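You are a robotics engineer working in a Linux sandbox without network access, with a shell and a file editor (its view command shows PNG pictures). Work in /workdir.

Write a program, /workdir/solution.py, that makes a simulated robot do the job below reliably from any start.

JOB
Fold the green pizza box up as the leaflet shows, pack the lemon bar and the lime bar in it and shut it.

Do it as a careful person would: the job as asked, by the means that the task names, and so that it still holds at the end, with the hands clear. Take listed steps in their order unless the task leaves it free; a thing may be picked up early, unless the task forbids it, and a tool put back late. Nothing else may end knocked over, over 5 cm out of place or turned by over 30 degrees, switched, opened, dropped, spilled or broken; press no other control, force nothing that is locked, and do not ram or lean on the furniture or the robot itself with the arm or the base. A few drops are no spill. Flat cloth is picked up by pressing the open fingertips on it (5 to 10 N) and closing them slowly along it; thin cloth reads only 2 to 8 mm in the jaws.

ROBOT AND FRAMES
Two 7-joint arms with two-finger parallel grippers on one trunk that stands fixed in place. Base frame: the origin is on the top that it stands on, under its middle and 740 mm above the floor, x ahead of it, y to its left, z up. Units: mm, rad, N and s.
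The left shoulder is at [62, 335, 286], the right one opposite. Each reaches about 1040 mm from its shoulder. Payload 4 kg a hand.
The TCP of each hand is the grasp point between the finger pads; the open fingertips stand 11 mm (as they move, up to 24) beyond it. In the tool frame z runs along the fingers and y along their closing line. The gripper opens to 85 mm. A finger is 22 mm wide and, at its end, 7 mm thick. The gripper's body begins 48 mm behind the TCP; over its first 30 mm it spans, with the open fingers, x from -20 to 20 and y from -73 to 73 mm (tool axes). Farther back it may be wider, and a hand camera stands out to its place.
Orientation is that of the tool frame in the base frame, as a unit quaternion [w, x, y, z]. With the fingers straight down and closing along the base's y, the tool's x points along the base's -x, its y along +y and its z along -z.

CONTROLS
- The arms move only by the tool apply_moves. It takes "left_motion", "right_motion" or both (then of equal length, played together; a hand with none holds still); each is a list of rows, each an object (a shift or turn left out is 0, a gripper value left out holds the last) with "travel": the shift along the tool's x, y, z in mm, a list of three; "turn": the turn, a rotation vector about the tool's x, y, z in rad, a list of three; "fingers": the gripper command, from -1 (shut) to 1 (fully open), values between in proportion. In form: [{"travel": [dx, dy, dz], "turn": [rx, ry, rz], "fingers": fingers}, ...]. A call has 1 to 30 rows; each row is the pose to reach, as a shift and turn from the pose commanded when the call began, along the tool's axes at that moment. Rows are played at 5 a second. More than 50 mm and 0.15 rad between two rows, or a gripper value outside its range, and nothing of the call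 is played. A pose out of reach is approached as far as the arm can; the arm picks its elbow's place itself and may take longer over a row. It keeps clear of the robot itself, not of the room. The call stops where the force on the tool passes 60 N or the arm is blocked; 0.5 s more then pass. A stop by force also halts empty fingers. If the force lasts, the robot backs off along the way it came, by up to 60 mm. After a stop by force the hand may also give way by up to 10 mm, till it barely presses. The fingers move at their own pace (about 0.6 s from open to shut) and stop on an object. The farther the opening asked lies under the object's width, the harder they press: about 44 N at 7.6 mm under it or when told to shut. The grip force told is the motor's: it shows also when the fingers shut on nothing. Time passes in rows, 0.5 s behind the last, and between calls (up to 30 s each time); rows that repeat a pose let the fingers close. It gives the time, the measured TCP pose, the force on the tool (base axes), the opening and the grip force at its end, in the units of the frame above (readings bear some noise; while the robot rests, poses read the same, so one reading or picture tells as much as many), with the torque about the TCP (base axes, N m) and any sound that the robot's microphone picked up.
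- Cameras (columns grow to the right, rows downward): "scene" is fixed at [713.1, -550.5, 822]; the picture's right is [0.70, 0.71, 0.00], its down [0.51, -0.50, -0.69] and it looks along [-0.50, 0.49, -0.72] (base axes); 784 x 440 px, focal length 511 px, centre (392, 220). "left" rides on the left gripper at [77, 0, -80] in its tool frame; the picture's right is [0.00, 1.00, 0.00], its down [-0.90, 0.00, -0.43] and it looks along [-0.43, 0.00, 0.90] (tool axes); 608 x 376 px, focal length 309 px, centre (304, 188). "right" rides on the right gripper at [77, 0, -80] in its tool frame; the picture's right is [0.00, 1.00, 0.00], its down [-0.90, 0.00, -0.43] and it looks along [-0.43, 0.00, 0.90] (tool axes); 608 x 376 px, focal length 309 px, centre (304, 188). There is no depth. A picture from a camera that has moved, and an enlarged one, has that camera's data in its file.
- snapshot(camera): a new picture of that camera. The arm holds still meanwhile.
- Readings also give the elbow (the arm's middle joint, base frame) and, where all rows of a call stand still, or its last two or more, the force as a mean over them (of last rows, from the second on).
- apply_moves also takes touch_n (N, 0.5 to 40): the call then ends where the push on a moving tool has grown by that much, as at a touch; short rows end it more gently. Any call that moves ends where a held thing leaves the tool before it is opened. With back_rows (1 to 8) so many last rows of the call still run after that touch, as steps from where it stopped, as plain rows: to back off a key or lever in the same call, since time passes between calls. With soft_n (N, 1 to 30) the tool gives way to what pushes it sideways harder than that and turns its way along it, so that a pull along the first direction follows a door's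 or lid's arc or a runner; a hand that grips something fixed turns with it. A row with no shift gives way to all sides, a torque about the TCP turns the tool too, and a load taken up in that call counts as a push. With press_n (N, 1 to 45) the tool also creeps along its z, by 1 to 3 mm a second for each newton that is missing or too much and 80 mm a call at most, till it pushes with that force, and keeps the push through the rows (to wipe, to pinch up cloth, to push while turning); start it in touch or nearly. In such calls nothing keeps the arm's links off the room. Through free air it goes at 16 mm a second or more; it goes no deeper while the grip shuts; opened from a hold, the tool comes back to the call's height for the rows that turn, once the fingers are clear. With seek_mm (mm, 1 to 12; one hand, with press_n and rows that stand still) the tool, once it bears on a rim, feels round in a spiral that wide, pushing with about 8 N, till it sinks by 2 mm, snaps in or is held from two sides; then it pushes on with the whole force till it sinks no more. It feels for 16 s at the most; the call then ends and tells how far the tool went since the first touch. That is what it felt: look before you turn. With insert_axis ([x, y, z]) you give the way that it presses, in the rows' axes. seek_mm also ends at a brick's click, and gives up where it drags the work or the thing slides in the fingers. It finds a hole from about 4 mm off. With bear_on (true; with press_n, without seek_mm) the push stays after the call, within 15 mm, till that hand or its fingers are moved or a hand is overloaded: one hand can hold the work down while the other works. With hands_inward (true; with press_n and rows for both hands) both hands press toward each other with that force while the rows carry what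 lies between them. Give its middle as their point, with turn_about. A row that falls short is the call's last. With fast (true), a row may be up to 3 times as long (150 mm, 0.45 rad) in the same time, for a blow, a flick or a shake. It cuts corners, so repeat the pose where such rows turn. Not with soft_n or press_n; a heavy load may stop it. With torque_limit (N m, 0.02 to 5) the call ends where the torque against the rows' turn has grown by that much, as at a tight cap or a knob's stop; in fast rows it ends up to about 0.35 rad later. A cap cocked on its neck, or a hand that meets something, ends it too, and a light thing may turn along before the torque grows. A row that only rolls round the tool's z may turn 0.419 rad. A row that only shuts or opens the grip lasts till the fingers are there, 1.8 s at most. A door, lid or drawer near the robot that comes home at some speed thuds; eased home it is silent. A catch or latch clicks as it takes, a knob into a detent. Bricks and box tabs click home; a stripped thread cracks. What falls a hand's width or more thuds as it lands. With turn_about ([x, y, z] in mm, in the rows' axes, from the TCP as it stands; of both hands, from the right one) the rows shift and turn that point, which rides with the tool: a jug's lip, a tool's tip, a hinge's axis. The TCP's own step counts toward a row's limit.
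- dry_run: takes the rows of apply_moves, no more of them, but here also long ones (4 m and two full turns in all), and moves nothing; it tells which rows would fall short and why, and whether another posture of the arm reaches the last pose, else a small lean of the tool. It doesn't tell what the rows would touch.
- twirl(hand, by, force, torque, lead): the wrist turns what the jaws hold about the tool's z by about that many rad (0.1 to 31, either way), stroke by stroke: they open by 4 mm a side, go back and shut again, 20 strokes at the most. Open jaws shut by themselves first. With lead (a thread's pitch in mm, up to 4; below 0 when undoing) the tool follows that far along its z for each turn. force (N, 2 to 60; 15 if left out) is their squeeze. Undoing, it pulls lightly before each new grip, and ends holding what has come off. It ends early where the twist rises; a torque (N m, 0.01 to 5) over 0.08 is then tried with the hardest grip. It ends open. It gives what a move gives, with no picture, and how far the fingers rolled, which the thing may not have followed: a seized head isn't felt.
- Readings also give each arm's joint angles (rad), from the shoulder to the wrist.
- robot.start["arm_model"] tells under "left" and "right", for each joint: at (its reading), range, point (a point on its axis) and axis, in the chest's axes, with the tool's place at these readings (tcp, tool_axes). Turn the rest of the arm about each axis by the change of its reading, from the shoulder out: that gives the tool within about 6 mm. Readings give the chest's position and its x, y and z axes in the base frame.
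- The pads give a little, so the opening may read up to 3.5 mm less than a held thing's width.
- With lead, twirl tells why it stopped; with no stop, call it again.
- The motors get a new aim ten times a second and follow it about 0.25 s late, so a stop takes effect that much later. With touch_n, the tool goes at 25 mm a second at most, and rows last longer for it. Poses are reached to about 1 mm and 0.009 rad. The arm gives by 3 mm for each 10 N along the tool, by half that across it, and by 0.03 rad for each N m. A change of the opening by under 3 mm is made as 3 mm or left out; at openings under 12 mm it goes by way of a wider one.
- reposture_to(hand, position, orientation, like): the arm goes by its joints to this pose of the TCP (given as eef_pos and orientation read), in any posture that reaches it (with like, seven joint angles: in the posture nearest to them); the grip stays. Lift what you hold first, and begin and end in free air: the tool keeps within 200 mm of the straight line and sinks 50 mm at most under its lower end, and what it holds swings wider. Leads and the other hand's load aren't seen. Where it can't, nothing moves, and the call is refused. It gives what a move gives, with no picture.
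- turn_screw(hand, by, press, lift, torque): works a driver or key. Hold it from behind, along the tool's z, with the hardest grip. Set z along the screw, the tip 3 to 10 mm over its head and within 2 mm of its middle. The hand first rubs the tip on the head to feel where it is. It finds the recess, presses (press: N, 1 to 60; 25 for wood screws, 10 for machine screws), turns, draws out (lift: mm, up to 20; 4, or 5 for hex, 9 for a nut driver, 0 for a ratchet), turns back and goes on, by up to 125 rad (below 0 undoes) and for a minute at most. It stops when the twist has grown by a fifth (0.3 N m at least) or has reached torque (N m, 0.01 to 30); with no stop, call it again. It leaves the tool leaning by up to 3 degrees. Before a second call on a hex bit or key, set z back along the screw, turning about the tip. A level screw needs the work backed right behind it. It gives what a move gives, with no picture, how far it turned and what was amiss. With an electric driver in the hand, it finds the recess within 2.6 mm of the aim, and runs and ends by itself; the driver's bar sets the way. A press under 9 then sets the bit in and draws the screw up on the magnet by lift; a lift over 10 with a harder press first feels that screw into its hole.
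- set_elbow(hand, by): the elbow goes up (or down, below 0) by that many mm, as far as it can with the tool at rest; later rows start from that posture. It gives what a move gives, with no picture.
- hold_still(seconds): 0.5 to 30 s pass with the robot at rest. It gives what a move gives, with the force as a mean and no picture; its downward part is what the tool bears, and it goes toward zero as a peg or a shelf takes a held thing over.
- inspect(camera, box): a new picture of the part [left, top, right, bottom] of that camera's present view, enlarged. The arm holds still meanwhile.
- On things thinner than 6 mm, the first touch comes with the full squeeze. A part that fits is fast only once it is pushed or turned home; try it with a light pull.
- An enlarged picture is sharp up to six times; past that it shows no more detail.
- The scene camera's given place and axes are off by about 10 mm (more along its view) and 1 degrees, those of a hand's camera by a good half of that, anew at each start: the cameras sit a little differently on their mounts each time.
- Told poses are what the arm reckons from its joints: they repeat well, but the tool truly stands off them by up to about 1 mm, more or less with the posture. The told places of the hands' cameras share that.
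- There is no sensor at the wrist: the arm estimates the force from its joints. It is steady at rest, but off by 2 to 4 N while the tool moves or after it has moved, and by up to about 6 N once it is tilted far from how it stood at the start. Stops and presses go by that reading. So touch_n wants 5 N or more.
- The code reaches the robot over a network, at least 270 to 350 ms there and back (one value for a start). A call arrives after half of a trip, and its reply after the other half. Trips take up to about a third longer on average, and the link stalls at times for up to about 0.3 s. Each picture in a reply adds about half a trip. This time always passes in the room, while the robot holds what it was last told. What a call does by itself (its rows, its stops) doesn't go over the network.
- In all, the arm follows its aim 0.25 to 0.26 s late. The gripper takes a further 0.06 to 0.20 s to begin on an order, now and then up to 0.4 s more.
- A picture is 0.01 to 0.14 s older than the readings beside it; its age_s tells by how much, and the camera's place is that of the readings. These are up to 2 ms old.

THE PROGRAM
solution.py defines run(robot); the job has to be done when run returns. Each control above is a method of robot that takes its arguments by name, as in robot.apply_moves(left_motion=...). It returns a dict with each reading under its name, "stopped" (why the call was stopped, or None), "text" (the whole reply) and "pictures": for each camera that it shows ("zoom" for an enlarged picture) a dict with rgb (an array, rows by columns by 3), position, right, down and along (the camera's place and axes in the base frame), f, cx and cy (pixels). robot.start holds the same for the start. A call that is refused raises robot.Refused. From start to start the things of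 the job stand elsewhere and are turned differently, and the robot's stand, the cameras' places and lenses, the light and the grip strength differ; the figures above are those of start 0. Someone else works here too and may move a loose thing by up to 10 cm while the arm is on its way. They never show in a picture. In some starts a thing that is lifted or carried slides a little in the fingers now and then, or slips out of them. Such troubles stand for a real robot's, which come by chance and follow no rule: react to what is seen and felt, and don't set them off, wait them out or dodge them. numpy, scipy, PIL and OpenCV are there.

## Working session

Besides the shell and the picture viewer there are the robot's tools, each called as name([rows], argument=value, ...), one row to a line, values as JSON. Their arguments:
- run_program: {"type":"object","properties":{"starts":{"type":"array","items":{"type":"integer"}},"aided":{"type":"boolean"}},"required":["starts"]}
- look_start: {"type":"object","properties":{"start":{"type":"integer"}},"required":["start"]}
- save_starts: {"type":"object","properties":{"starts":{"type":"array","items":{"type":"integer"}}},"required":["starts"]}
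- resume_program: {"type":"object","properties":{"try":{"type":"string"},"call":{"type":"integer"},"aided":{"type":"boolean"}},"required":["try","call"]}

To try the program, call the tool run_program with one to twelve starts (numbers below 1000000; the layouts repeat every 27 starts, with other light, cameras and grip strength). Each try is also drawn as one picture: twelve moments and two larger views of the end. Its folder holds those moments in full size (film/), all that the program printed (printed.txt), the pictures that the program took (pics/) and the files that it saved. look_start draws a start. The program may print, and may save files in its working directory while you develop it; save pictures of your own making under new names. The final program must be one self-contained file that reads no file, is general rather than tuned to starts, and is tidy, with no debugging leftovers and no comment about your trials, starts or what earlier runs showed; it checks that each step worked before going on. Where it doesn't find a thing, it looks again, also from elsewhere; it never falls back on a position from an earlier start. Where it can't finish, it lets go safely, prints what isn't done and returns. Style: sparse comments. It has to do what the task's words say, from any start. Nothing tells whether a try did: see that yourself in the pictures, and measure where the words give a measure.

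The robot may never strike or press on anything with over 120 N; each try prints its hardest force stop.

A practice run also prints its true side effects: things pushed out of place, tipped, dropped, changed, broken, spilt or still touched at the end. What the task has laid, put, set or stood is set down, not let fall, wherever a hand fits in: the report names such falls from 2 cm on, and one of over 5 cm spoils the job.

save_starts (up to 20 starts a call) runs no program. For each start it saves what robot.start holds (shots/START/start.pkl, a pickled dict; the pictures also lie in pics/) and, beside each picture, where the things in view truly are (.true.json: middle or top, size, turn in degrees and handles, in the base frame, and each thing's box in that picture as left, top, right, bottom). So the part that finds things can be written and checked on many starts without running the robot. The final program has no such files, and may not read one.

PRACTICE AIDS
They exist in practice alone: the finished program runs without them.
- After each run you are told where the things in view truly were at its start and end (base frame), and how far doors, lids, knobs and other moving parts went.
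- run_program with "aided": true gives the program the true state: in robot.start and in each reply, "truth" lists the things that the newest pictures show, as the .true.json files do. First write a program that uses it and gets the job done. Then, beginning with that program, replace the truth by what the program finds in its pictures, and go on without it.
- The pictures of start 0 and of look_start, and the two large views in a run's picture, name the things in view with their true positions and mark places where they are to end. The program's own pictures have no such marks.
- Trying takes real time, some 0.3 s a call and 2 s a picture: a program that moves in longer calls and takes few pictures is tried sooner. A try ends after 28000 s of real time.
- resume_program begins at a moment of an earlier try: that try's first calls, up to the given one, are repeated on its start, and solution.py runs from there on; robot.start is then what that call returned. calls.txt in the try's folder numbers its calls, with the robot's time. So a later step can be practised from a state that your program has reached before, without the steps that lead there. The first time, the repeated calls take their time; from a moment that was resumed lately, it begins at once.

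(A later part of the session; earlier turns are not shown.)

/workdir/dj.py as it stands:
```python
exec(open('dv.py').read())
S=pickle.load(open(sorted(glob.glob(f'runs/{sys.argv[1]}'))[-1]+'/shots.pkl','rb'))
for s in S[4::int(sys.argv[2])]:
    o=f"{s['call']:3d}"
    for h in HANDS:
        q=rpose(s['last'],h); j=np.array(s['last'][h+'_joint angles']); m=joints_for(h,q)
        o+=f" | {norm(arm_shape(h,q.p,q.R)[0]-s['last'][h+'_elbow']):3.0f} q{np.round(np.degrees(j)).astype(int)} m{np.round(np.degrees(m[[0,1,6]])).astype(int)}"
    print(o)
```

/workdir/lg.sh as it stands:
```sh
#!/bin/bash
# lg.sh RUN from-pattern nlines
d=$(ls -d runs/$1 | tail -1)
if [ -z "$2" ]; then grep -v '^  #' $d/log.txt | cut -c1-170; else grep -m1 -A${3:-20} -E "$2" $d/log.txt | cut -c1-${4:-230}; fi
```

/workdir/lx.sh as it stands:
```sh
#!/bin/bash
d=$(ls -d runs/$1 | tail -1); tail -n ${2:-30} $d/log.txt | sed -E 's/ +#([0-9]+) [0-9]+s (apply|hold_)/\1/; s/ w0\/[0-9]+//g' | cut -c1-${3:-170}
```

run_program(starts=[38,0,4,41,21,15], aided=true)

```text
start 38: the program ran to its end; ended at 706 s after 338 calls; force stops 0; side effects: lemon bar broken; picture: runs/067_start38/film.png
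truly, at the start (base frame, mm): green pizza box middle [174.0, -176.0, 2.0], turned 171.0 degrees; lemon bar middle [134.0, 115.0, 10.0], turned 98.0 degrees; green pizza box inside top [174.0, -177.0, 3.0], turned 171.0 degrees; lime bar middle [159.0, 227.0, 10.0], turned -47.0 degrees; green pizza box left side middle [275.0, -191.0, 2.0], turned to -0.0 degrees (shut 90.0, open 0.0); green pizza box left back ear middle [258.0, -297.0, 2.0], turned to 0.0 degrees (shut 90.0, open 0.0); green pizza box left front ear middle [291.0, -85.0, 2.0], turned to -0.0 degrees (shut 90.0, open 0.0); green pizza box left lid wing middle [232.0, -400.0, 2.0], turned to 0.0 degrees (shut 90.0, open 0.0); green pizza box inner wall middle [199.0, -13.0, 2.0], turned to 0.0 degrees (shut 90.0, open 0.0); green pizza box back wall middle [158.0, -282.0, 2.0], turned to -0.0 degrees (shut 90.0, open 0.0)
truly, at the end (base frame, mm): green pizza box middle [259.0, 40.0, 2.0], turned -179.0 degrees; green pizza box wall top middle [258.0, 118.0, 53.0], turned to 79.6 degrees (shut 90.0, open 0.0); green pizza box lid middle [259.0, 35.0, 50.0], turned to 91.5 degrees (shut 90.0, open 0.0); green pizza box lid flap middle [258.0, 107.0, 27.0], turned to 100.7 degrees (shut 90.0, open 0.0); green pizza box inner wall middle [258.0, 114.0, 29.0], turned to 99.4 degrees (shut 90.0, open 0.0); green pizza box front wall middle [258.0, 121.0, 27.0], turned to 89.5 degrees (shut 90.0, open 0.0); green pizza box right front ear middle [211.0, 117.0, 27.0], turned to 89.6 degrees (shut 90.0, open 0.0); green pizza box right lid wing middle [186.0, 36.0, 30.0], turned to 88.0 degrees (shut 90.0, open 0.0); green pizza box left lid wing middle [331.0, 39.0, 30.0], turned to 88.1 degrees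 (shut 90.0, open 0.0); green pizza box right side middle [182.0, 38.0, 27.0], turned to 90.2 degrees (shut 90.0, open 0.0); green pizza box left side middle [335.0, 41.0, 27.0], turned to 90.8 degrees (shut 90.0, open 0.0); green pizza box back wall middle [260.0, -42.0, 27.0], turned to 90.5 degrees (shut 90.0, open 0.0); green pizza box right back ear middle [212.0, -39.0, 27.0], turned to 90.0 degrees (shut 90.0, open 0.0)
truly, parts that move: green pizza box left side turns from 90 (shut) to 0 (open) degrees: -0 at the start, -0 to 157.8 on the way, 90.8 at the end; green pizza box left back ear turns from 90 (shut) to 0 (open) degrees: 0 at the start, -68.4 to 158 on the way, 90.1 at the end; green pizza box left front ear turns from 90 (shut) to 0 (open) degrees: -0 at the start, -66.7 to 158.4 on the way, 89.6 at the end; green pizza box left lid wing turns from 90 (shut) to 0 (open) degrees: 0 at the start, 0 to 105.9 on the way, 88.1 at the end; green pizza box inner wall turns from 90 (shut) to 0 (open) degrees: 0 at the start, 0 to 111.3 on the way, 99.4 at the end; green pizza box back wall turns from 90 (shut) to 0 (open) degrees: -0 at the start, -4.1 to 90.5 on the way, 90.5 at the end; green pizza box right side turns from 90 (shut) to 0 (open) degrees: -0 at the start, -0 to 157.4 on the way, 90.2 at the end; green pizza box front wall turns from 90 (shut) to 0 (open) degrees: -0 at the start, -0 to 90.5 on the way, 89.5 at the end
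The box is folded, holds both bars and is shut.

start 0: the program ran to its end; ended at 648 s after 313 calls; force stops 0; side effects: lemon bar broken; picture: runs/067_start0/film.png
truly, at the start (base frame, mm): green pizza box middle [149.0, -112.0, 2.0], turned -168.0 degrees; lemon bar middle [288.0, 205.0, 10.0], turned -160.0 degrees; green pizza box inside top [150.0, -113.0, 3.0], turned -168.0 degrees; lime bar middle [45.0, 204.0, 10.0], turned -53.0 degrees; green pizza box left side middle [249.0, -91.0, 2.0], turned to -0.0 degrees (shut 90.0, open 0.0); green pizza box left back ear middle [271.0, -195.0, 2.0], turned to 0.0 degrees (shut 90.0, open 0.0); green pizza box left front ear middle [228.0, 14.0, 2.0], turned to -0.0 degrees (shut 90.0, open 0.0); green pizza box left lid wing middle [282.0, -301.0, 2.0], turned to 0.0 degrees (shut 90.0, open 0.0); green pizza box back wall middle [171.0, -217.0, 2.0], turned to -0.0 degrees (shut 90.0, open 0.0); green pizza box front wall middle [128.0, -6.0, 2.0], turned to -0.0 degrees (shut 90.0, open 0.0); green pizza box wall top middle [122.0, 22.0, 2.0], turned to -0.0 degrees (shut 90.0, open 0.0); green pizza box inner wall middle [116.0, 50.0, 2.0], turned to 0.0 degrees (shut 90.0, open 0.0); green pizza box lid middle [192.0, -317.0, 2.0], turned to 0.0 degrees (shut 90.0, open 0.0); green lolly mould middle [590.0, 784.0, 39.0], turned 0.0 degrees
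truly, at the end (base frame, mm): green pizza box middle [297.0, -72.0, 2.0], turned -178.0 degrees; lemon bar middle [281.0, 223.0, 10.0], turned -90.0 degrees; green pizza box inside top [297.0, -73.0, 3.0], turned -178.0 degrees; lime bar middle [45.0, 204.0, 10.0], turned -53.0 degrees; green pizza box wall top middle [295.0, 7.0, 53.0], turned to 80.2 degrees (shut 90.0, open 0.0); green pizza box front wall middle [295.0, 10.0, 27.0], turned to 89.5 degrees (shut 90.0, open 0.0); green pizza box inner wall middle [295.0, 3.0, 28.0], turned to 98.9 degrees (shut 90.0, open 0.0); green pizza box right side middle [221.0, -74.0, 27.0], turned to 91.4 degrees (shut 90.0, open 0.0); green pizza box left side middle [373.0, -69.0, 27.0], turned to 91.4 degrees (shut 90.0, open 0.0); green pizza box left back ear middle [346.0, -148.0, 26.0], turned to 90.3 degrees (shut 90.0, open 0.0); green pizza box right back ear middle [252.0, -151.0, 26.0], turned to 90.0 degrees (shut 90.0, open 0.0); green pizza box left lid wing middle [384.0, -240.0, 99.0], turned to 60.1 degrees (shut 90.0, open 0.0); green pizza box back wall middle [300.0, -173.0, 18.0], turned to 40.0 degrees (shut 90.0, open 0.0); green pizza box lid middle [302.0, -251.0, 84.0], turned to 0.0 degrees (shut 90.0, open 0.0); green pizza box lid flap middle [303.0, -293.0, 146.0], turned to 101.5 degrees (shut 90.0, open 0.0); green pizza box right lid wing middle [219.0, -245.0, 98.0], turned to 56.2 degrees (shut 90.0, open 0.0)
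truly, parts that move: green pizza box left side turns from 90 (shut) to 0 (open) degrees: -0 at the start, -0 to 158.2 on the way, 91.4 at the end; green pizza box left back ear turns from 90 (shut) to 0 (open) degrees: 0 at the start, -69.8 to 158 on the way, 90.3 at the end; green pizza box left front ear turns from 90 (shut) to 0 (open) degrees: -0 at the start, -69.8 to 156.5 on the way, 89.6 at the end; green pizza box left lid wing turns from 90 (shut) to 0 (open) degrees: 0 at the start, 0 to 104.9 on the way, 60.1 at the end; green pizza box back wall turns from 90 (shut) to 0 (open) degrees: -0 at the start, -4.5 to 89.2 on the way, 40 at the end; green pizza box front wall turns from 90 (shut) to 0 (open) degrees: -0 at the start, -0 to 90.5 on the way, 89.5 at the end; green pizza box wall top turns from 90 (shut) to 0 (open) degrees: -0 at the start, -0 to 81 on the way, 80.2 at the end; green pizza box inner wall turns from 90 (shut) to 0 (open) degrees: 0 at the start, 0 to 107.6 on the way, 98.9 at the end
Stopped: packing the bars does not work
Not done: packing the bars, bringing the lid down, shutting the lid

start 4: the program ran to its end; ended at 725 s after 334 calls; force stops 0; side effects: lemon bar broken; picture: runs/067_start4/film.png
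truly, at the start (base frame, mm): green pizza box middle [160.0, -157.0, 2.0], turned -169.0 degrees; lemon bar middle [208.0, 263.0, 10.0], turned 161.0 degrees; green pizza box inside top [160.0, -159.0, 3.0], turned -169.0 degrees; lime bar middle [152.0, 138.0, 10.0], turned -118.0 degrees; green pizza box left back ear middle [280.0, -243.0, 2.0], turned to 0.0 degrees (shut 90.0, open 0.0); green pizza box left lid wing middle [290.0, -349.0, 2.0], turned to 0.0 degrees (shut 90.0, open 0.0); green pizza box left side middle [260.0, -138.0, 2.0], turned to -0.0 degrees (shut 90.0, open 0.0); green pizza box left front ear middle [240.0, -33.0, 2.0], turned to -0.0 degrees (shut 90.0, open 0.0); green pizza box lid middle [199.0, -363.0, 2.0], turned to 0.0 degrees (shut 90.0, open 0.0); green pizza box back wall middle [180.0, -263.0, 2.0], turned to -0.0 degrees (shut 90.0, open 0.0); green pizza box lid flap middle [218.0, -458.0, 2.0], turned to 0.0 degrees (shut 90.0, open 0.0); green pizza box inner wall middle [129.0, 4.0, 2.0], turned to 0.0 degrees (shut 90.0, open 0.0); green pizza box wall top middle [134.0, -24.0, 2.0], turned to -0.0 degrees (shut 90.0, open 0.0); green pizza box front wall middle [140.0, -52.0, 2.0], turned to -0.0 degrees (shut 90.0, open 0.0); green pizza box right lid wing middle [110.0, -383.0, 2.0], turned to 0.0 degrees (shut 90.0, open 0.0)
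truly, at the end (base frame, mm): green pizza box middle [259.0, 41.0, 2.0], turned 180.0 degrees; green pizza box inside top [259.0, 39.0, 3.0], turned 180.0 degrees; green pizza box wall top middle [259.0, 120.0, 53.0], turned to 79.4 degrees (shut 90.0, open 0.0); green pizza box lid middle [259.0, 37.0, 50.0], turned to 91.5 degrees (shut 90.0, open 0.0); green pizza box lid flap middle [259.0, 108.0, 27.0], turned to 101.1 degrees (shut 90.0, open 0.0); green pizza box inner wall middle [259.0, 116.0, 29.0], turned to 99.6 degrees (shut 90.0, open 0.0); green pizza box front wall middle [259.0, 123.0, 27.0], turned to 89.6 degrees (shut 90.0, open 0.0); green pizza box right front ear middle [212.0, 120.0, 27.0], turned to 89.6 degrees (shut 90.0, open 0.0); green pizza box left lid wing middle [332.0, 39.0, 30.0], turned to 88.1 degrees (shut 90.0, open 0.0); green pizza box right lid wing middle [186.0, 39.0, 30.0], turned to 88.0 degrees (shut 90.0, open 0.0); green pizza box left side middle [335.0, 41.0, 27.0], turned to 90.8 degrees (shut 90.0, open 0.0); green pizza box right side middle [183.0, 41.0, 27.0], turned to 90.0 degrees (shut 90.0, open 0.0); green pizza box back wall middle [259.0, -40.0, 27.0], turned to 90.5 degrees (shut 90.0, open 0.0); green pizza box right back ear middle [211.0, -37.0, 27.0], turned to 90.0 degrees (shut 90.0, open 0.0)
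truly, parts that move: green pizza box left back ear turns from 90 (shut) to 0 (open) degrees: 0 at the start, -71.2 to 158.1 on the way, 90.1 at the end; green pizza box left lid wing turns from 90 (shut) to 0 (open) degrees: 0 at the start, 0 to 102.7 on the way, 88.1 at the end; green pizza box left side turns from 90 (shut) to 0 (open) degrees: -0 at the start, -0 to 158.7 on the way, 90.8 at the end; green pizza box left front ear turns from 90 (shut) to 0 (open) degrees: -0 at the start, -71.2 to 158.9 on the way, 89.6 at the end; green pizza box lid turns from 90 (shut) to 0 (open) degrees: 0 at the start, -0.8 to 91.5 on the way, 91.5 at the end; green pizza box back wall turns from 90 (shut) to 0 (open) degrees: -0 at the start, -4.2 to 90.5 on the way, 90.5 at the end; green pizza box lid flap turns from 90 (shut) to 0 (open) degrees: 0 at the start, 0 to 172 on the way, 101.1 at the end; green pizza box inner wall turns from 90 (shut) to 0 (open) degrees: 0 at the start, 0 to 113.7 on the way, 99.6 at the end
The box is folded, holds both bars and is shut.

start 41: the program ran to its end; ended at 718 s after 327 calls; force stops 0; side effects: lime bar broken; picture: runs/067_start41/film.png
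truly, at the start (base frame, mm): green pizza box middle [182.0, -98.0, 2.0], turned -151.0 degrees; lemon bar middle [169.0, 279.0, 10.0], turned -168.0 degrees; green pizza box inside top [183.0, -99.0, 3.0], turned -151.0 degrees; lime bar middle [235.0, 110.0, 10.0], turned -108.0 degrees; green pizza box left lid wing middle [365.0, -239.0, 2.0], turned to 0.0 degrees (shut 90.0, open 0.0); green pizza box left back ear middle [323.0, -142.0, 2.0], turned to 0.0 degrees (shut 90.0, open 0.0); green pizza box lid middle [283.0, -281.0, 2.0], turned to -0.0 degrees (shut 90.0, open 0.0); green pizza box lid flap middle [330.0, -366.0, 2.0], turned to 0.0 degrees (shut 90.0, open 0.0); green pizza box back wall middle [234.0, -192.0, 2.0], turned to -0.0 degrees (shut 90.0, open 0.0); green pizza box left side middle [271.0, -48.0, 2.0], turned to -0.0 degrees (shut 90.0, open 0.0); green pizza box left front ear middle [219.0, 46.0, 2.0], turned to -0.0 degrees (shut 90.0, open 0.0); green pizza box right lid wing middle [205.0, -328.0, 2.0], turned to 0.0 degrees (shut 90.0, open 0.0); green pizza box right back ear middle [144.0, -241.0, 2.0], turned to 0.0 degrees (shut 90.0, open 0.0); green pizza box inner wall middle [102.0, 46.0, 2.0], turned to -0.0 degrees (shut 90.0, open 0.0); green pizza box wall top middle [116.0, 21.0, 2.0], turned to -0.0 degrees (shut 90.0, open 0.0); green pizza box front wall middle [130.0, -4.0, 2.0], turned to -0.0 degrees (shut 90.0, open 0.0)
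truly, at the end (base frame, mm): green pizza box inside top [246.0, 233.0, 3.0], turned -144.0 degrees; green pizza box wall top middle [199.0, 298.0, 53.0], turned to 79.3 degrees (shut 90.0, open 0.0); green pizza box lid middle [248.0, 231.0, 50.0], turned to 91.1 degrees (shut 90.0, open 0.0); green pizza box lid flap middle [206.0, 289.0, 28.0], turned to 101.2 degrees (shut 90.0, open 0.0); green pizza box inner wall middle [201.0, 295.0, 29.0], turned to 99.7 degrees (shut 90.0, open 0.0); green pizza box front wall middle [197.0, 301.0, 27.0], turned to 89.6 degrees (shut 90.0, open 0.0); green pizza box left lid wing middle [305.0, 276.0, 31.0], turned to 88.0 degrees (shut 90.0, open 0.0); green pizza box right lid wing middle [188.0, 191.0, 31.0], turned to 88.1 degrees (shut 90.0, open 0.0); green pizza box left side middle [307.0, 280.0, 27.0], turned to 90.5 degrees (shut 90.0, open 0.0); green pizza box right side middle [184.0, 190.0, 27.0], turned to 90.7 degrees (shut 90.0, open 0.0); green pizza box back wall middle [293.0, 169.0, 27.0], turned to 90.4 degrees (shut 90.0, open 0.0); green lolly mould middle [540.0, 734.0, 39.0], turned 0.0 degrees; purple lolly mould middle [465.0, 774.0, 39.0], turned 0.0 degrees
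truly, parts that move: green pizza box left lid wing turns from 90 (shut) to 0 (open) degrees: 0 at the start, 0 to 102.4 on the way, 88 at the end; green pizza box left back ear turns from 90 (shut) to 0 (open) degrees: 0 at the start, -69.2 to 159.8 on the way, 91.4 at the end; green pizza box lid turns from 90 (shut) to 0 (open) degrees: -0 at the start, -0.7 to 91.1 on the way, 91.1 at the end; green pizza box lid flap turns from 90 (shut) to 0 (open) degrees: 0 at the start, 0 to 172 on the way, 101.2 at the end; green pizza box back wall turns from 90 (shut) to 0 (open) degrees: -0 at the start, -4 to 90.5 on the way, 90.4 at the end; green pizza box left side turns from 90 (shut) to 0 (open) degrees: -0 at the start, -0 to 158.1 on the way, 90.5 at the end; green pizza box left front ear turns from 90 (shut) to 0 (open) degrees: -0 at the start, -69.2 to 156.6 on the way, 89.6 at the end; green pizza box right lid wing turns from 90 (shut) to 0 (open) degrees: 0 at the start, 0 to 106.7 on the way, 88.1 at the end
The box is folded, holds both bars and is shut.

start 21: the program ran to its end; ended at 647 s after 308 calls; force stops 2, the hardest at 77 N; side effects: lemon bar broken; picture: runs/067_start21/film.png
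truly, at the start (base frame, mm): green pizza box middle [222.0, 272.0, 2.0], turned 170.0 degrees; lemon bar middle [161.0, 528.0, 10.0], turned -73.0 degrees; green pizza box inside top [222.0, 270.0, 3.0], turned 170.0 degrees; lime bar middle [30.0, 652.0, 10.0], turned 30.0 degrees; green pizza box left lid wing middle [275.0, 46.0, 2.0], turned to 0.0 degrees (shut 90.0, open 0.0); green pizza box left back ear middle [304.0, 148.0, 2.0], turned to 0.0 degrees (shut 90.0, open 0.0); green pizza box lid middle [185.0, 66.0, 2.0], turned to 0.0 degrees (shut 90.0, open 0.0); green pizza box back wall middle [203.0, 166.0, 2.0], turned to -0.0 degrees (shut 90.0, open 0.0); green pizza box lid flap middle [167.0, -30.0, 2.0], turned to 0.0 degrees (shut 90.0, open 0.0); green pizza box left side middle [323.0, 253.0, 2.0], turned to -0.0 degrees (shut 90.0, open 0.0); loaf tin middle [-245.0, 630.0, 35.0], turned 96.0 degrees; green pizza box right lid wing middle [94.0, 79.0, 2.0], turned to 0.0 degrees (shut 90.0, open 0.0)
truly, at the end (base frame, mm): green pizza box middle [264.0, 91.0, 2.0], turned -179.0 degrees; lemon bar middle [180.0, 582.0, 10.0], turned -90.0 degrees; green pizza box inside top [264.0, 89.0, 3.0], turned -179.0 degrees; lime bar middle [30.0, 652.0, 10.0], turned 30.0 degrees; green pizza box wall top middle [263.0, 169.0, 53.0], turned to 80.3 degrees (shut 90.0, open 0.0); green pizza box right side middle [188.0, 89.0, 27.0], turned to 90.2 degrees (shut 90.0, open 0.0); green pizza box inner wall middle [263.0, 165.0, 28.0], turned to 98.8 degrees (shut 90.0, open 0.0); green pizza box front wall middle [263.0, 172.0, 27.0], turned to 89.5 degrees (shut 90.0, open 0.0); green pizza box right lid wing middle [185.0, -85.0, 96.0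], turned to 56.7 degrees (shut 90.0, open 0.0); green pizza box right back ear middle [218.0, 11.0, 27.0], turned to 89.6 degrees (shut 90.0, open 0.0); green pizza box lid flap middle [269.0, -134.0, 143.0], turned to 101.6 degrees (shut 90.0, open 0.0); green pizza box left side middle [340.0, 92.0, 27.0], turned to 91.1 degrees (shut 90.0, open 0.0); green pizza box lid middle [268.0, -91.0, 81.0], turned to -0.1 degrees (shut 90.0, open 0.0); green pizza box left back ear middle [313.0, 13.0, 26.0], turned to 89.8 degrees (shut 90.0, open 0.0); green pizza box left lid wing middle [349.0, -81.0, 97.0], turned to 60.6 degrees (shut 90.0, open 0.0); green pizza box back wall middle [266.0, -11.0, 18.0], turned to 38.8 degrees (shut 90.0, open 0.0)
truly, parts that move: green pizza box left lid wing turns from 90 (shut) to 0 (open) degrees: 0 at the start, 0 to 105.7 on the way, 60.6 at the end; green pizza box left back ear turns from 90 (shut) to 0 (open) degrees: 0 at the start, -61.2 to 157 on the way, 89.8 at the end; green pizza box lid turns from 90 (shut) to 0 (open) degrees: 0 at the start, -0.7 to 10.5 on the way, -0.1 at the end; green pizza box back wall turns from 90 (shut) to 0 (open) degrees: -0 at the start, -4 to 89.6 on the way, 38.8 at the end; green pizza box lid flap turns from 90 (shut) to 0 (open) degrees: 0 at the start, 0 to 172 on the way, 101.6 at the end; green pizza box left side turns from 90 (shut) to 0 (open) degrees: -0 at the start, -0 to 155.6 on the way, 91.1 at the end; green pizza box right lid wing turns from 90 (shut) to 0 (open) degrees: 0 at the start, 0 to 99.3 on the way, 56.7 at the end; green pizza box right back ear turns from 90 (shut) to 0 (open) degrees: 0 at the start, -61.8 to 156.2 on the way, 89.6 at the end
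Stopped: packing the bars does not work
Not done: packing the bars, bringing the lid down, shutting the lid

start 15: the program ran to its end; ended at 144 s after 66 calls; force stops 0; side effects: none; picture: runs/067_start15/film.png
truly, at the start (base frame, mm): green pizza box middle [217.0, 118.0, 2.0], turned 17.0 degrees; lemon bar middle [22.0, -172.0, 10.0], turned -178.0 degrees; lime bar middle [317.0, -205.0, 10.0], turned 129.0 degrees; leaflet middle [467.0, 216.0, 133.0], turned -87.0 degrees; green pizza box right side middle [315.0, 148.0, 2.0], turned to -0.0 degrees (shut 90.0, open 0.0); green pizza box right front ear middle [346.0, 45.0, 2.0], turned to -0.0 degrees (shut 90.0, open 0.0); green pizza box front wall middle [248.0, 15.0, 2.0], turned to -0.0 degrees (shut 90.0, open 0.0); loaf tin middle [495.0, -280.0, 35.0], turned -84.0 degrees; green pizza box wall top middle [256.0, -12.0, 2.0], turned to -0.0 degrees (shut 90.0, open 0.0); green pizza box inner wall middle [264.0, -39.0, 2.0], turned to 0.0 degrees (shut 90.0, open 0.0); green pizza box right lid wing middle [243.0, 348.0, 2.0], turned to 0.0 degrees (shut 90.0, open 0.0); green pizza box left side middle [119.0, 89.0, 2.0], turned to -0.0 degrees (shut 90.0, open 0.0); green pizza box lid middle [156.0, 318.0, 2.0], turned to 0.0 degrees (shut 90.0, open 0.0)
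truly, at the end (base frame, mm): green pizza box middle [218.0, 119.0, 2.0], turned 16.0 degrees; lemon bar middle [22.0, -172.0, 10.0], turned -178.0 degrees; green pizza box inside top [218.0, 121.0, 3.0], turned 16.0 degrees; lime bar middle [340.0, -240.0, 10.0], turned 120.0 degrees; loaf tin middle [495.0, -280.0, 35.0], turned -84.0 degrees; green pizza box inner wall middle [264.0, -39.0, 2.0], turned to -0.0 degrees (shut 90.0, open 0.0); green pizza box wall top middle [256.0, -12.0, 2.0], turned to -0.0 degrees (shut 90.0, open 0.0); green pizza box front wall middle [248.0, 16.0, 2.0], turned to 0.0 degrees (shut 90.0, open 0.0); green pizza box right front ear middle [346.0, 44.0, 2.0], turned to 0.0 degrees (shut 90.0, open 0.0); green pizza box left front ear middle [157.0, -5.0, 27.0], turned to -35.7 degrees (shut 90.0, open 0.0); green pizza box left side middle [145.0, 98.0, 27.0], turned to 91.2 degrees (shut 90.0, open 0.0); green pizza box left back ear middle [101.0, 190.0, 27.0], turned to -35.7 degrees (shut 90.0, open 0.0); green pizza box right side middle [316.0, 147.0, 2.0], turned to 0.2 degrees (shut 90.0, open 0.0); green pizza box back wall middle [188.0, 222.0, 2.0], turned to 0.1 degrees (shut 90.0, open 0.0); green pizza box left lid wing middle [71.0, 297.0, 2.0], turned to -0.0 degrees (shut 90.0, open 0.0)
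truly, parts that move: green pizza box right side turns from 90 (shut) to 0 (open) degrees: -0 at the start, -0 to 0.2 on the way, 0.2 at the end; green pizza box right front ear turns from 90 (shut) to 0 (open) degrees: -0 at the start, -0 to -0 on the way, 0 at the end; green pizza box front wall turns from 90 (shut) to 0 (open) degrees: -0 at the start, -0 to -0 on the way, 0 at the end; green pizza box wall top turns from 90 (shut) to 0 (open) degrees: -0 at the start, -0 to -0 on the way, -0 at the end; green pizza box inner wall turns from 90 (shut) to 0 (open) degrees: 0 at the start, 0 to 0 on the way, -0 at the end; green pizza box right lid wing turns from 90 (shut) to 0 (open) degrees: 0 at the start, 0 to 0 on the way, 0 at the end; green pizza box left side turns from 90 (shut) to 0 (open) degrees: -0 at the start, -0 to 157.7 on the way, 91.2 at the end; green pizza box lid turns from 90 (shut) to 0 (open) degrees: 0 at the start, -0.2 to 0 on the way, -0.2 at the end
Stopped: there is no clear way for the hands
Not done: folding up a side, turning an ear in, lifting the front wall, rolling the front wall over, locking the front wall, folding up a wing, folding up a flap, raising the back wall, packing the bars, bringing the lid down, shutting the lid
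```

```bash
cd /workdir && ./lg.sh '067_start4' | head -c 3500; ./lg.sh '067_start4' 'CARRY' 34 200 | head -c 6000
```

```text
DO Fold s- try0 box(161 -156 191) right:(-144 0 24) h180 l(0 0) left:(44 -54 28) h0 l(0 -10)
SEE Fold s- s-=92 e--=-38 e-+=-38
DRAG left (-76 0 43) h90 l(0 0) (158 -159 191)->(255 -110 168) n13
DO Fold s+ try0 box(253 -111 168) left:(144 50 24) h0 l(0 0) right:(-44 -4 28) h180 l(0 -10)
SEE Fold s+ s+=91 e+-=-33 e++=-33
DO Ear e-+ try0 box(254 -111 169) right:(-122 87 41) h135 l(-8 8) left:(42 0 27) h45 l(0 0)
SEE Ear e-+ e-+=90
DO Ear e-- try0 box(255 -112 169) left:(-122 -87 41) h-135 l(-8 -8) right:(42 0 27) h135 l(0 0)
SEE Ear e-- e--=91
DO Ear e+- try0 box(255 -112 169) left:(124 -85 40) h-135 l(8 -8) right:(-42 0 27) h-135 l(0 0)
SEE Ear e+- e+-=89
DO Ear e++ try0 box(255 -112 169) left:(121 82 40) h45 l(8 -8) right:(-47 0 29) h180 l(-12 0)
SEE Ear e++ e++=89
DO LiftFront try0 box(255 -112 169) left:(91 -174 24) h0 l(0 0) right:(0 -10 27) h0 l(0 0)
CARRY lime right 0 (152 138 -28)->(120 140 60)
DO LiftFront try0 box(255 -112 169) left:(91 -174 24) h0 l(0 0) right:(0 -10 27) h0 l(0 0)
SEE LiftFront front=20
DO Roll try0 box(256 -111 169) left:(-20 -208 39) h90 l(0 0) right:(-37 170 28) h90 l(-18 0)
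SEE Roll front=90 rim=72 inner=107
DO Lock try0 box(256 -111 169) right:(-40 -76 74) h0 l(0 0)
SEE Lock 
DRAG left (0 -78 43) h0 l(0 0) (256 -111 169)->(255 22 180) n13
DO Fold w- try0 box(256 23 180) right:(-131 237 24) h180 l(0 0) left:(43 212 28) h-135 l(7 -7)
SEE Fold w- w-=59
DO Fold w+ try0 box(256 22 180) left:(131 193 24) h0 l(0 0) right:(-43 218 28) h-135 l(-7 7)
SEE Fold w+ w+=59
DO Fold flap try0 box(258 22 180) right:(-39 344 25) h90 l(-10 0) left:(0 171 28) h180 l(0 -10)
SEE Fold flap flap=102
DO RaiseBack try0 box(258 22 180) right:(-21 319 51) h90 l(-8 12) left:(0 -78 43) h0 l(0 0)
SEE RaiseBack back=90
CARRY lemon right 0 (208 263 71)->(200 260 0)
CARRY lime right 0 (120 141 60)->(259 -23 180)
CARRY lemon right 0 (200 260 0)->(259 40 180)
DO LowerLid try0 box(259 21 180) right:(-126 199 153) h180 l(-12 0) left:(126 199 153) h0 l(12 0)
SEE LowerLid back=39 lid=66
DO LowerLid try1 box(259 31 180) right:(-126 199 153) h180 l(-12 0) left:(126 199 153) h0 l(12 0)
SEE LowerLid back=90 lid=75
DO PressLid try0 box(259 41 180) left:(0 -23 143) h0 l(0 0)
SEE PressLid lid=92
LETGO NoneType: None 
END real 925s
CARRY lime right 0 (152 138 -28)->(120 140 60)
  #119 286s apply |l*30 p(400 485 437) w0/27 F(0 0 1) |r F(1 0 -1) 
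  #120 288s apply |l*3 p(400 484 329) w0/27 F(1 0 2) |r F(1 0 -1) 
  #121 291s apply |l*12 p(310 59 329) w0/27 F(1 1 1) |r*12 p(152 137 145) w66/0 F(1 1 0) 
  #124 294s apply |l F(1 1 2) |r*3 p(152 139 64) w66/0 F(0 1 1) 
  #125 295s apply |l F(1 1 2) |r*3 p(151 140 28) w66/0 F(0 1 2) 
  #126 297s apply |l F(1 1 2) |r*3 p(152 140 30) w41/6 F(1 3 3) 
  #127 298s apply |l F(1 1 2) |r*2 p(152 139 47) w40/5 F(1 1 -2) 
  #128 302s apply |l F(1 1 2) |r*12 p(120 141 47) w40/6 F(1 1 -1)  T: lime(121 141 60)(0, 27.0)
  #129 304s set_e |l F(1 1 1) |r F(1 2 -1) right hand out of reach, approached as far as the arm can: row 1
  #130 305s apply |l F(1 1 1) |r*1 p(120 140 37) w40/4 F(0 2 1) 
  #131 306s apply |l F(1 1 1) |r*2 p(120 140 30) w40/5 F(0 0 3) 
  #132 308s apply |l F(1 1 1) |r*3 p(120 140 29) w54/0 F(0 1 2) 
  #133 310s apply |l F(1 1 2) |r*4 p(120 140 145) w54/0 F(0 1 -1) 
DO LiftFront try0 box(255 -112 169) left:(91 -174 24) h0 l(0 0) right:(0 -10 27) h0 l(0 0)
  #136 315s apply |l F(1 1 1) |r*17 p(257 -102 144) w0/21 F(0 2 2) 
  #137 321s apply |l*25 p(199 76 144) w0/27 F(2 0 1) |r F(0 2 2) 
  #140 324s apply |l F(2 0 1) |r*7 p(258 -102 27) w0/23 F(-2 -1 19) 
  #141 326s apply |l F(2 0 1) |r*5 p(258 -102 27) w0/23 F(-3 -3 36) 
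  #142 328s apply |l*7 p(225 70 27) w0/24 F(-1 1 14) |r F(-3 -3 36) 
  #143 330s apply |l*4 p(203 75 25) w0/26 F(0 0 2) |r F(-3 -3 36) 
  #144 331s apply |l*2 p(207 74 25) w0/23 F(-8 4 4) |r F(-3 -3 39)  T: box(255 -111 169)
  #145 334s apply |l*10 p(202 42 94) w0/23 F(-3 3 0) |r F(-2 -3 38)  T: inner=4 rim=5 front=46 box(256 -111 169)
  #146 336s hold_ |l F(-4 2 0) |r F(-2 -3 38) 
  #147 337s apply |l*1 p(193 43 95) w0/26 F(2 -1 1) |r F(-2 -2 38)  T: inner=1 rim=0 front=20
  #148 339s apply |l*4 p(193 44 144) w0/26 F(1 1 -1) |r*4 p(258 -103 131) w0/21 F(0 2 -1) 
SEE LiftFront front=20
DO Roll try0 box(256 -111 169) left:(-20 -208 39) h90 l(0 0) right:(-37 170 28) h90 l(-18 0)
  #151 347s apply |l*30 p(315 88 144) w0/26 F(-1 1 1) |r*30 p(271 -251 142) w0/21 F(1 3 0) 
  #152 349s apply |l*6 p(315 88 144) w0/27 F(-1 1 1) |r*6 p(260 -285 144) w0/21 F(0 2 -1) 
  #155 352s apply |l F(-1 0 1) |r*7 p(261 -285 26) w0/21 F(1 1 13) 
  #156 354s apply |l F(-1 1 1) |r*5 p(261 -285 26) w0/21 F(1 0 34) 
  #157 356s apply |l*4 p(315 89 39) w0/26 F(0 -1 0) |r F(0 0 34) 
  #158 360s apply |l*16 p(293 -22 105) w0/23 F(0 2 1) |r F(1 1 34)  T: inner=5 rim=6 front=87
  #159 364s apply |l*15 p(283 -79 89) w0/23 F(0 2 3) |r F(1 1 33)  T: inner=10 rim=70 front=90
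```

```bash
cd /workdir && for s in 0 21 15; do echo == $s; ./lg.sh "067_start$s" | cut -c1-130 | uniq | head -c 3300; done
```

```text
== 0
DO Fold s- try0 box(151 -112 192) right:(-144 46 25) h180 l(0 -10) left:(44 -7 28) h0 l(0 -18)
SEE Fold s- s-=92 e--=-38 e-+=-38
DRAG left (-76 0 43) h90 l(0 0) (149 -113 192)->(285 -66 180) n13
DO Fold s+ try0 box(285 -66 180) right:(144 0 24) h0 l(0 0) left:(-44 -54 28) h180 l(0 -10)
SEE Fold s+ s+=91 e+-=-34 e++=-34
DO Ear e-- try0 box(290 -69 182) left:(-122 -87 41) h-135 l(-8 -8) right:(42 0 27) h135 l(0 0)
SEE Ear e-- e--=90
DO Ear e-+ try0 box(290 -69 182) right:(-122 87 41) h135 l(-8 8) left:(42 0 27) h45 l(0 0)
SEE Ear e-+ e-+=91
DO Ear e++ try0 box(291 -70 182) left:(121 82 40) h45 l(8 -8) right:(-47 0 29) h180 l(-12 0)
SEE Ear e++ e++=90
DO Ear e+- try0 box(292 -69 182) left:(121 -84 40) h180 l(0 -12) right:(0 45 27) h0 l(0 0)
SEE Ear e+- e+-=90
DO LiftFront try0 box(292 -69 182) left:(-91 -174 24) h180 l(0 0) right:(0 -10 27) h0 l(0 0)
SEE LiftFront front=20
DO Roll try0 box(292 -68 182) left:(-20 -208 39) h90 l(0 0) right:(-30 170 27) h90 l(0 0)
CARRY lemon right 5 (288 205 -70)->(280 220 0)
TROUBLE the lemon bar was missed
LETGO n.py", line 1684, in carry     raise Trouble(f"the {name} bar was missed") <run_path>.Trouble: the lemon bar was missed 
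DO Roll try0 box(292 -68 182) left:(-20 -208 39) h90 l(0 0) right:(-30 170 27) h90 l(0 0)
CARRY lemon right 5 (288 206 -70)->(280 220 0)
DO Roll try0 box(292 -68 182) left:(-20 -208 39) h90 l(0 0) right:(-30 170 27) h90 l(0 0)
SEE Roll front=90 rim=77 inner=102
DO Lock try0 box(292 -68 182) left:(-40 -76 74) h0 l(0 0)
SEE Lock 
DO Fold w+ try0 box(292 -68 182) left:(131 189 25) h180 l(0 -10) right:(-45 220 29) h135 l(-13 13)
SEE Fold w+ w+=56
DO Fold w- try0 box(296 -68 182) right:(-131 237 24) h180 l(0 0) left:(43 212 28) h-135 l(7 -7)
SEE Fold w- w-=60
DO Fold flap try0 box(297 -70 182) right:(-4 344 25) h90 l(-10 0) left:(5 170 28) h45 l(13 -13)
SEE Fold flap flap=102
DO RaiseBack try0 box(297 -72 182) right:(-20 319 51) h90 l(0 12) left:(0 -78 43) h0 l(0 0)
SEE RaiseBack back=89
CARRY lemon right 0 (279 220 0)->(280 220 0)
CARRY lemon right 0 (281 220 0)->(299 -116 362)
TROUBLE the lemon bar was missed
LETGO n.py", line 1684, in carry     raise Trouble(f"the {name} bar was missed") <run_path>.Trouble: the lemon bar was missed 
CARRY lemon right 0 (281 220 0)->(299 -116 362)
TROUBLE the lemon bar was missed
LETGO n.py", line 1684, in carry     raise Trouble(f"the {name} bar was missed") <run_path>.Trouble: the lemon bar was missed 
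CARRY lemon right 0 (280 221 0)->(299 -116 362)
TROUBLE the lemon bar was missed
LETGO n.py", line 1684, in carry     raise Trouble(f"the {name} bar was missed") <run_path>.Trouble: the lemon bar was missed 
CARRY lemon right 0 (280 222 0)->(299 -116 362)
TROUBLE the lemon bar was missed
LETGO n.py", line 1684, in carry     raise Trouble(f"the {name} bar was missed") <run_path>.Trouble: the lemon bar was missed 
CARRY lemon right 0 (281 223 0)->(299 -116 362)
TROUBLE the lemon bar was missed
LETGO n.py", line 1684, in carry     raise Trouble(f"the {name} bar was missed") <run_path>.Trouble: the lemon bar was missed 
TROUBLE packing the bars does not work
LETGO NoneType: None 
END real 861s
== 21
DO Fold s- try0 box(222 272 170) left:(-144 -58 25) h180 l(0 -19) right:(42 3 29) h135 l(-7 7)
SEE Fold s- s-=90 e--=-31 e-+=-32
DRAG right (-76 0 43) h-90 l(0 0) (221 277 171)->(255 88 180) n17
TROUBLE stopped in row 5 (left hand): the force on the tool passed its limit at 69 N (the readings are from after the stop) (hand 
LETGO imit at 69 N (the readings are from after the stop) (hand on the other arm); the commanded pose is now the measured one 
DRAG right (-76 0 43) h-90 l(0 0) (221 277 171)->(255 88 180) n17
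TROUBLE stopped in row 3 (left hand): the force on the tool passed its limit at 77 N (the readings are from after the stop) (hand 
LETGO imit at 77 N (the readings are from after the stop) (hand on the other arm); the commanded pose is now the measured one 
DRAG right (-76 0 43) h-90 l(0 0) (221 277 171)->(255 88 180) n17
DO Fold s+ try0 box(255 88 180) right:(144 0 24) h0 l(0 0) left:(-44 -54 28) h180 l(0 -10)
SEE Fold s+ s+=90 e+-=-32 e++=-32
DO Ear e+- try0 box(258 87 182) right:(121 -82 40) h-45 l(8 8) left:(-47 0 29) h180 l(-12 0)
SEE Ear e+- e+-=90
DO Ear e++ try0 box(258 86 182) right:(121 84 40) h180 l(0 12) left:(0 -45 27) h0 l(0 0)
SEE Ear e++ e++=90
DO Ear e-- try0 box(259 86 182) left:(-122 -87 41) h-135 l(-8 -8) right:(42 0 27) h135 l(0 0)
SEE Ear e-- e--=91
DO Ear e-+ try0 box(259 87 182) right:(-122 87 41) h135 l(-8 8) left:(42 0 27) h45 l(0 0)
SEE Ear e-+ e-+=90
DO LiftFront try0 box(259 87 182) left:(-91 -174 24) h180 l(0 0) right:(0 -10 27) h0 l(0 0)
SEE LiftFront front=21
DO Roll try0 box(259 88 182) left:(-23 -208 40) h-90 l(-8 0) right:(-30 170 27) h135 l(0 0)
SEE Roll front=90 rim=78 inner=101
DO Lock try0 box(260 91 182) right:(-40 -76 74) h0 l(0 0)
SEE Lock 
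DO Fold w- try0 box(260 91 182) right:(-131 237 24) h180 l(0 0) left:(43 212 28) h-135 l(7 -7)
SEE Fold w- w-=61
DO Fold w+ try0 box(259 90 182) left:(131 193 24) h0 l(0 0) right:(-43 218 28) h-135 l(-7 7)
SEE Fold w+ w+=57
DO Fold flap try0 box(264 91 181) right:(-4 344 25) h90 l(-10 0) left:(5 170 28) h45 l(13 -13)
SEE Fold flap flap=102
DO RaiseBack try0 box(264 91 181) right:(-21 319 51) h-90 l(-8 12) left:(0 -78 43) h0 l(0 0)
SEE RaiseBack back=90
CARRY lemon left 2 (161 528 17)->(180 580 0)
CARRY lemon left 0 (179 581 0)->(180 580 0)
CARRY lemon left 0 (180 581 0)->(180 580 0)
TROUBLE the lemon bar was missed
LETGO n.py", line 1684, in carry     raise Trouble(f"the {name} bar was missed") <run_path>.Trouble: the lemon bar was missed 
CARRY lemon left 0 (180 582 0)->(180 580 0)
TROUBLE the lemon bar was missed
LETGO n.py", line 1684, in carry     raise Trouble(f"the {name} bar was missed") <run_path>.Trouble: the lemon bar was missed 
CARRY lemon left 0 (180 583 0)->(180 580 0)
CARRY lemon left 0 (180 581 0)->(180 580 0)
TROUBLE the lemon bar was missed
LETGO n.py", line 1684, in carry     raise Trouble(f"the {name} bar was missed") <run_path>.Trouble: the lemon bar was missed 
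TROUBLE packing the bars does not work
LETGO NoneType: None 
END real 913s
== 15
DO Fold s- try0 box(217 116 17) right:(-144 50 24) h180 l(0 0) left:(44 -7 28) h180 l(0 -18)
TROUBLE a pose was out of reach
LETGO olution.py", line 641, in play     raise Trouble("a pose was out of reach") <run_path>.Trouble: a pose was out of reach 
DO Fold s- try0 box(217 118 17) right:(-144 50 24) h180 l(0 0) left:(44 -4 28) h0 l(0 -10)
SEE Fold s- s-=91 e--=-36 e-+=-36
DRAG left (-76 -42 43) h-90 l(0 -10) (218 119 16)->(195 22 12) n11
CARRY lime left 5 (317 -205 39)->(340 -240 30)
DRAG right (-76 42 43) h90 l(0 10) (218 119 16)->(165 44 12) n9
TROUBLE there is no clear way for the hands
LETGO in fly     raise Trouble("there is no clear way for the hands") <run_path>.Trouble: there is no clear way for the hands 
DRAG right (-76 42 43) h90 l(0 10) (218 119 16)->(165 44 12) n9
TROUBLE there is no clear way for the hands
LETGO in fly     raise Trouble("there is no clear way for the hands") <run_path>.Trouble: there is no clear way for the hands 
DRAG right (-76 42 43) h90 l(0 10) (218 119 16)->(165 44 12) n9
TROUBLE there is no clear way for the hands
LETGO in fly     raise Trouble("there is no clear way for the hands") <run_path>.Trouble: there is no clear way for the hands 
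DRAG right (-76 42 43) h90 l(0 10) (218 119 16)->(165 44 12) n9
TROUBLE there is no clear way for the hands
LETGO in fly     raise Trouble("there is no clear way for the hands") <run_path>.Trouble: there is no clear way for the hands 
DRAG right (-76 42 43) h90 l(0 10) (218 119 16)->(165 44 12) n9
TROUBLE there is no clear way for the hands
LETGO in fly     raise Trouble("there is no clear way for the hands") <run_path>.Trouble: there is no clear way for the hands 
DRAG right (-76 42 43) h90 l(0 10) (218 119 16)->(165 44 12) n9
TROUBLE there is no clear way for the hands
LETGO in fly     raise Trouble("there is no clear way for the hands") <run_path>.Trouble: there is no clear way for the hands 
DRAG right (-76 42 43) h90 l(0 10) (218 119 16)->(165 44 12) n9
TROUBLE there is no clear way for the hands
LETGO in fly     raise Trouble("there is no clear way for the hands") <run_path>.Trouble: there is no clear way for the hands 
DRAG right (-76 42 43) h90 l(0 10) (218 119 16)->(165 44 12) n9
TROUBLE there is no clear way for the hands
LETGO NoneType: None 
END real 301s
```

```bash
cd /workdir && for s in 38 0 4 41 21 15; do echo == $s; grep -E 'CARRY|\*3 p\([-0-9]+ [-0-9]+ (2|3)[0-9]\) w(3[5-9]|4[0-9])' runs/067_start$s/log.txt | sed -E 's/\|[lr] F\([^)]*\)//; s/ +#([0-9]+) [0-9]+s apply/\1/' | cut -c1-100 | head -14; done; grep -h -i "broke" runs/067_start4/*.txt | head -c 600; ls runs/067_start4
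```

```text
== 38
CARRY lemon right 0 (134 115 8)->(80 120 120)
124  |r*3 p(134 114 30) w43/3 F(-1 0 4) 
CARRY lemon right 5 (80 120 -60)->(60 140 150)
269  |r*3 p(80 120 30) w42/4 F(0 -1 2) 
CARRY lemon right 5 (80 120 -60)->(258 -22 180)
280  |r*3 p(79 120 29) w41/2 F(1 0 2) 
CARRY lime right 0 (159 227 43)->(258 41 180)
294  |r*3 p(159 227 30) w43/3 F(0 1 4) 
== 0
CARRY lemon right 5 (288 205 -70)->(280 220 0)
136  |r*3 p(288 206 30) w40/6 F(0 1 3) 
CARRY lemon right 5 (288 206 -70)->(280 220 0)
146  |r*3 p(288 206 31) w42/4 F(-1 0 3) 
CARRY lemon right 0 (279 220 0)->(280 220 0)
253  |r*3 p(279 220 28) w41/2 F(-1 1 0) stopped in row 3 (right hand): the held thing left the tool;
CARRY lemon right 0 (281 220 0)->(299 -116 362)
268  |r*3 p(282 220 30) w41/1 F(-2 1 2) 
CARRY lemon right 0 (281 220 0)->(299 -116 362)
278  |r*3 p(281 220 28) w42/0 F(0 0 0) stopped in row 3 (right hand): the held thing left the tool; 
CARRY lemon right 0 (280 221 0)->(299 -116 362)
289  |r*3 p(279 222 29) w40/0 F(0 0 2) 
CARRY lemon right 0 (280 222 0)->(299 -116 362)
299  |r*3 p(280 222 29) w41/1 F(0 1 3) 
== 4
CARRY lime right 0 (152 138 -28)->(120 140 60)
126  |r*3 p(152 140 30) w41/6 F(1 3 3) 
CARRY lemon right 0 (208 263 71)->(200 260 0)
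260  |r*3 p(208 263 30) w40/7 F(1 1 4) 
CARRY lime right 0 (120 141 60)->(259 -23 180)
275  |r*3 p(119 142 29) w42/4 F(1 0 3) 
CARRY lemon right 0 (200 260 0)->(259 40 180)
292  |r*3 p(200 261 28) w42/1 F(0 1 0) stopped in row 3 (right hand): the held thing left the tool; 
== 41
CARRY lime right 0 (236 109 -18)->(60 160 30)
21  |r*3 p(235 110 29) w42/4 F(-1 -1 3) 
CARRY lemon right 2 (169 279 -78)->(180 260 30)
CARRY lime right 0 (60 160 30)->(237 -27 394)
247  |r*3 p(61 161 34) w41/2 F(2 -2 11)  T: lime(13 115 31)(0, 6.0)
CARRY lime right 0 (13 115 31)->(237 -27 394)
261  |r*3 p(13 114 30) w42/4 F(0 -1 3)  T: lime(11 118 31)(0, 8.0)
CARRY lemon right 2 (169 279 -78)->(201 25 394)
275  |r*3 p(170 275 32) w42/4 F(1 -1 4) 
== 21
CARRY lemon left 2 (161 528 17)->(180 580 0)
241 |l*3 p(165 528 31) w40/6 F(-1 -2 -1)  
CARRY lemon left 0 (179 581 0)->(180 580 0)
255 |l*3 p(179 582 28) w41/1 F(1 -1 0)  stopped in row 3 (left hand): the held thing left the tool; 
CARRY lemon left 0 (180 581 0)->(180 580 0)
270 |l*3 p(180 582 29) w41/0 F(0 0 1)  
CARRY lemon left 0 (180 582 0)->(180 580 0)
280 |l*3 p(180 582 29) w40/2 F(0 0 1)  
CARRY lemon left 0 (180 583 0)->(180 580 0)
290 |l*3 p(180 583 29) w41/1 F(1 -1 0)  
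CARRY lemon left 0 (180 581 0)->(180 580 0)
304 |l*3 p(180 582 30) w40/1 F(1 0 0)  
== 15
CARRY lime left 5 (317 -205 39)->(340 -240 30)
44 |l*3 p(317 -205 30) w43/4 F(0 2 3)  
calls.txt
film
film.png
log.txt
pics
printed.txt
shots.pkl
solution.py
```

```bash
cd /workdir && ./lg.sh '067_start21' 'DRAG' 16 330 | head -c 4500; ./lg.sh '067_start15' 'DO Fold' 8 300 | head -c 2500; python3 dj.py 067_start21 1 | head -5
```

```text
DRAG right (-76 0 43) h-90 l(0 0) (221 277 171)->(255 88 180) n17
  #33 111s apply |l F(2 2 -23) |r*25 p(296 270 161) w30/2 F(-1 -4 23) 
  #34 112s apply |l*9 p(406 342 186) w0/31 F(-2 2 3) |r F(1 -1 1) stopped in row 5 (left hand): the force on the tool passed its limit at 69 N (the readings are from after the stop) (hand on the other arm); the comma
TROUBLE stopped in row 5 (left hand): the force on the tool passed its limit at 69 N (the readings are from after the stop) (hand on the other arm); the commanded pose is now the measured one
LETGO imit at 69 N (the readings are from after the stop) (hand on the other arm); the commanded pose is now the measured one 
  #35 114s apply |l F(1 0 -1) |r*3 p(327 311 200) w33/0 F(1 -1 1) 
DRAG right (-76 0 43) h-90 l(0 0) (221 277 171)->(255 88 180) n17
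  #38 117s apply |l*4 p(403 359 211) w0/32 F(0 -1 2) |r*4 p(322 322 225) w30/0 F(0 -3 2) stopped in row 3 (left hand): the force on the tool passed its limit at 77 N (the readings are from after the stop) (hand on the other arm); the comma
TROUBLE stopped in row 3 (left hand): the force on the tool passed its limit at 77 N (the readings are from after the stop) (hand on the other arm); the commanded pose is now the measured one
LETGO imit at 77 N (the readings are from after the stop) (hand on the other arm); the commanded pose is now the measured one 
  #39 118s apply |l F(1 0 -2) |r*3 p(323 322 224) w33/0 F(0 -2 1) 
DRAG right (-76 0 43) h-90 l(0 0) (221 277 171)->(255 88 180) n17
  #42 122s apply |l*6 p(427 412 329) w0/31 F(2 -1 0) |r*6 p(297 264 144) w30/0 F(0 0 0) 
  #45 124s apply |l F(2 -1 -1) |r*5 p(296 265 42) w30/0 F(1 -2 0) 
  #46 126s apply |l F(2 -1 -1) |r*3 p(296 265 43) w3/35 F(1 -2 -1)  T: box(220 277 171)
  #47 131s apply |l F(2 -1 -1) |r*17 p(332 87 43) w3/35 F(1 0 0)  T: box(255 88 180)
  #48 133s apply |l F(2 -2 -1) |r*3 p(332 88 43) w30/0 F(1 0 0) 
DO Fold s- try0 box(217 116 17) right:(-144 50 24) h180 l(0 0) left:(44 -7 28) h180 l(0 -18)
  #15 59s apply |l F(1 0 0) |r*30 p(176 68 192) w0/21 F(0 1 -2) 
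  #16 61s apply |l F(1 0 0) |r*8 p(65 123 143) w0/20 F(-1 1 -2) 
  #17 68s apply |l*30 p(287 139 375) w0/21 F(1 0 -1) |r F(-1 1 -2) 
  #18 70s apply |l*10 p(273 130 375) w0/21 F(2 0 0) |r F(-1 1 -2) left hand out of reach, approached as far as the arm can: row 3 (row 3: the arm would meet the other arm; short by 7.0 mm and 0.122 rad)
TROUBLE a pose was out of reach
LETGO olution.py", line 641, in play     raise Trouble("a pose was out of reach") <run_path>.Trouble: a pose was out of reach 
DO Fold s- try0 box(217 118 17) right:(-144 50 24) h180 l(0 0) left:(44 -4 28) h0 l(0 -10)
  #21 76s apply |l*22 p(261 127 144) w0/20 F(0 0 0) |r*22 p(65 123 144) w0/21 F(-1 1 -2) 
 18 |  84 q[-40  24 -36 120  -6  45  20] m[-12  19  22] |  49 q[  67   46  -17   70    6   58 -135] m[  75   46 -131]
 32 |  82 q[-41  24 -36 122  -7  45  22] m[-13  19  23] |  43 q[  68   48  -14   71    4   55 -134] m[  75   47 -130]
 37 |  66 q[-40  19 -34 114  -2  52  24] m[-12  15  28] |  90 q[ 52  55 -40  49  32  73  -4] m[66 51 11]
 41 |  50 q[-40  14 -34 113   0  54  27] m[-11  11  31] |  83 q[ 54  54 -39  47  32  73  -3] m[67 50 11]
 44 |  44 q[-39  13 -34  90   7  81  39] m[-12  10  46] |  86 q[ 55  58 -36  51  31  79  -2] m[69 54 12]
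```

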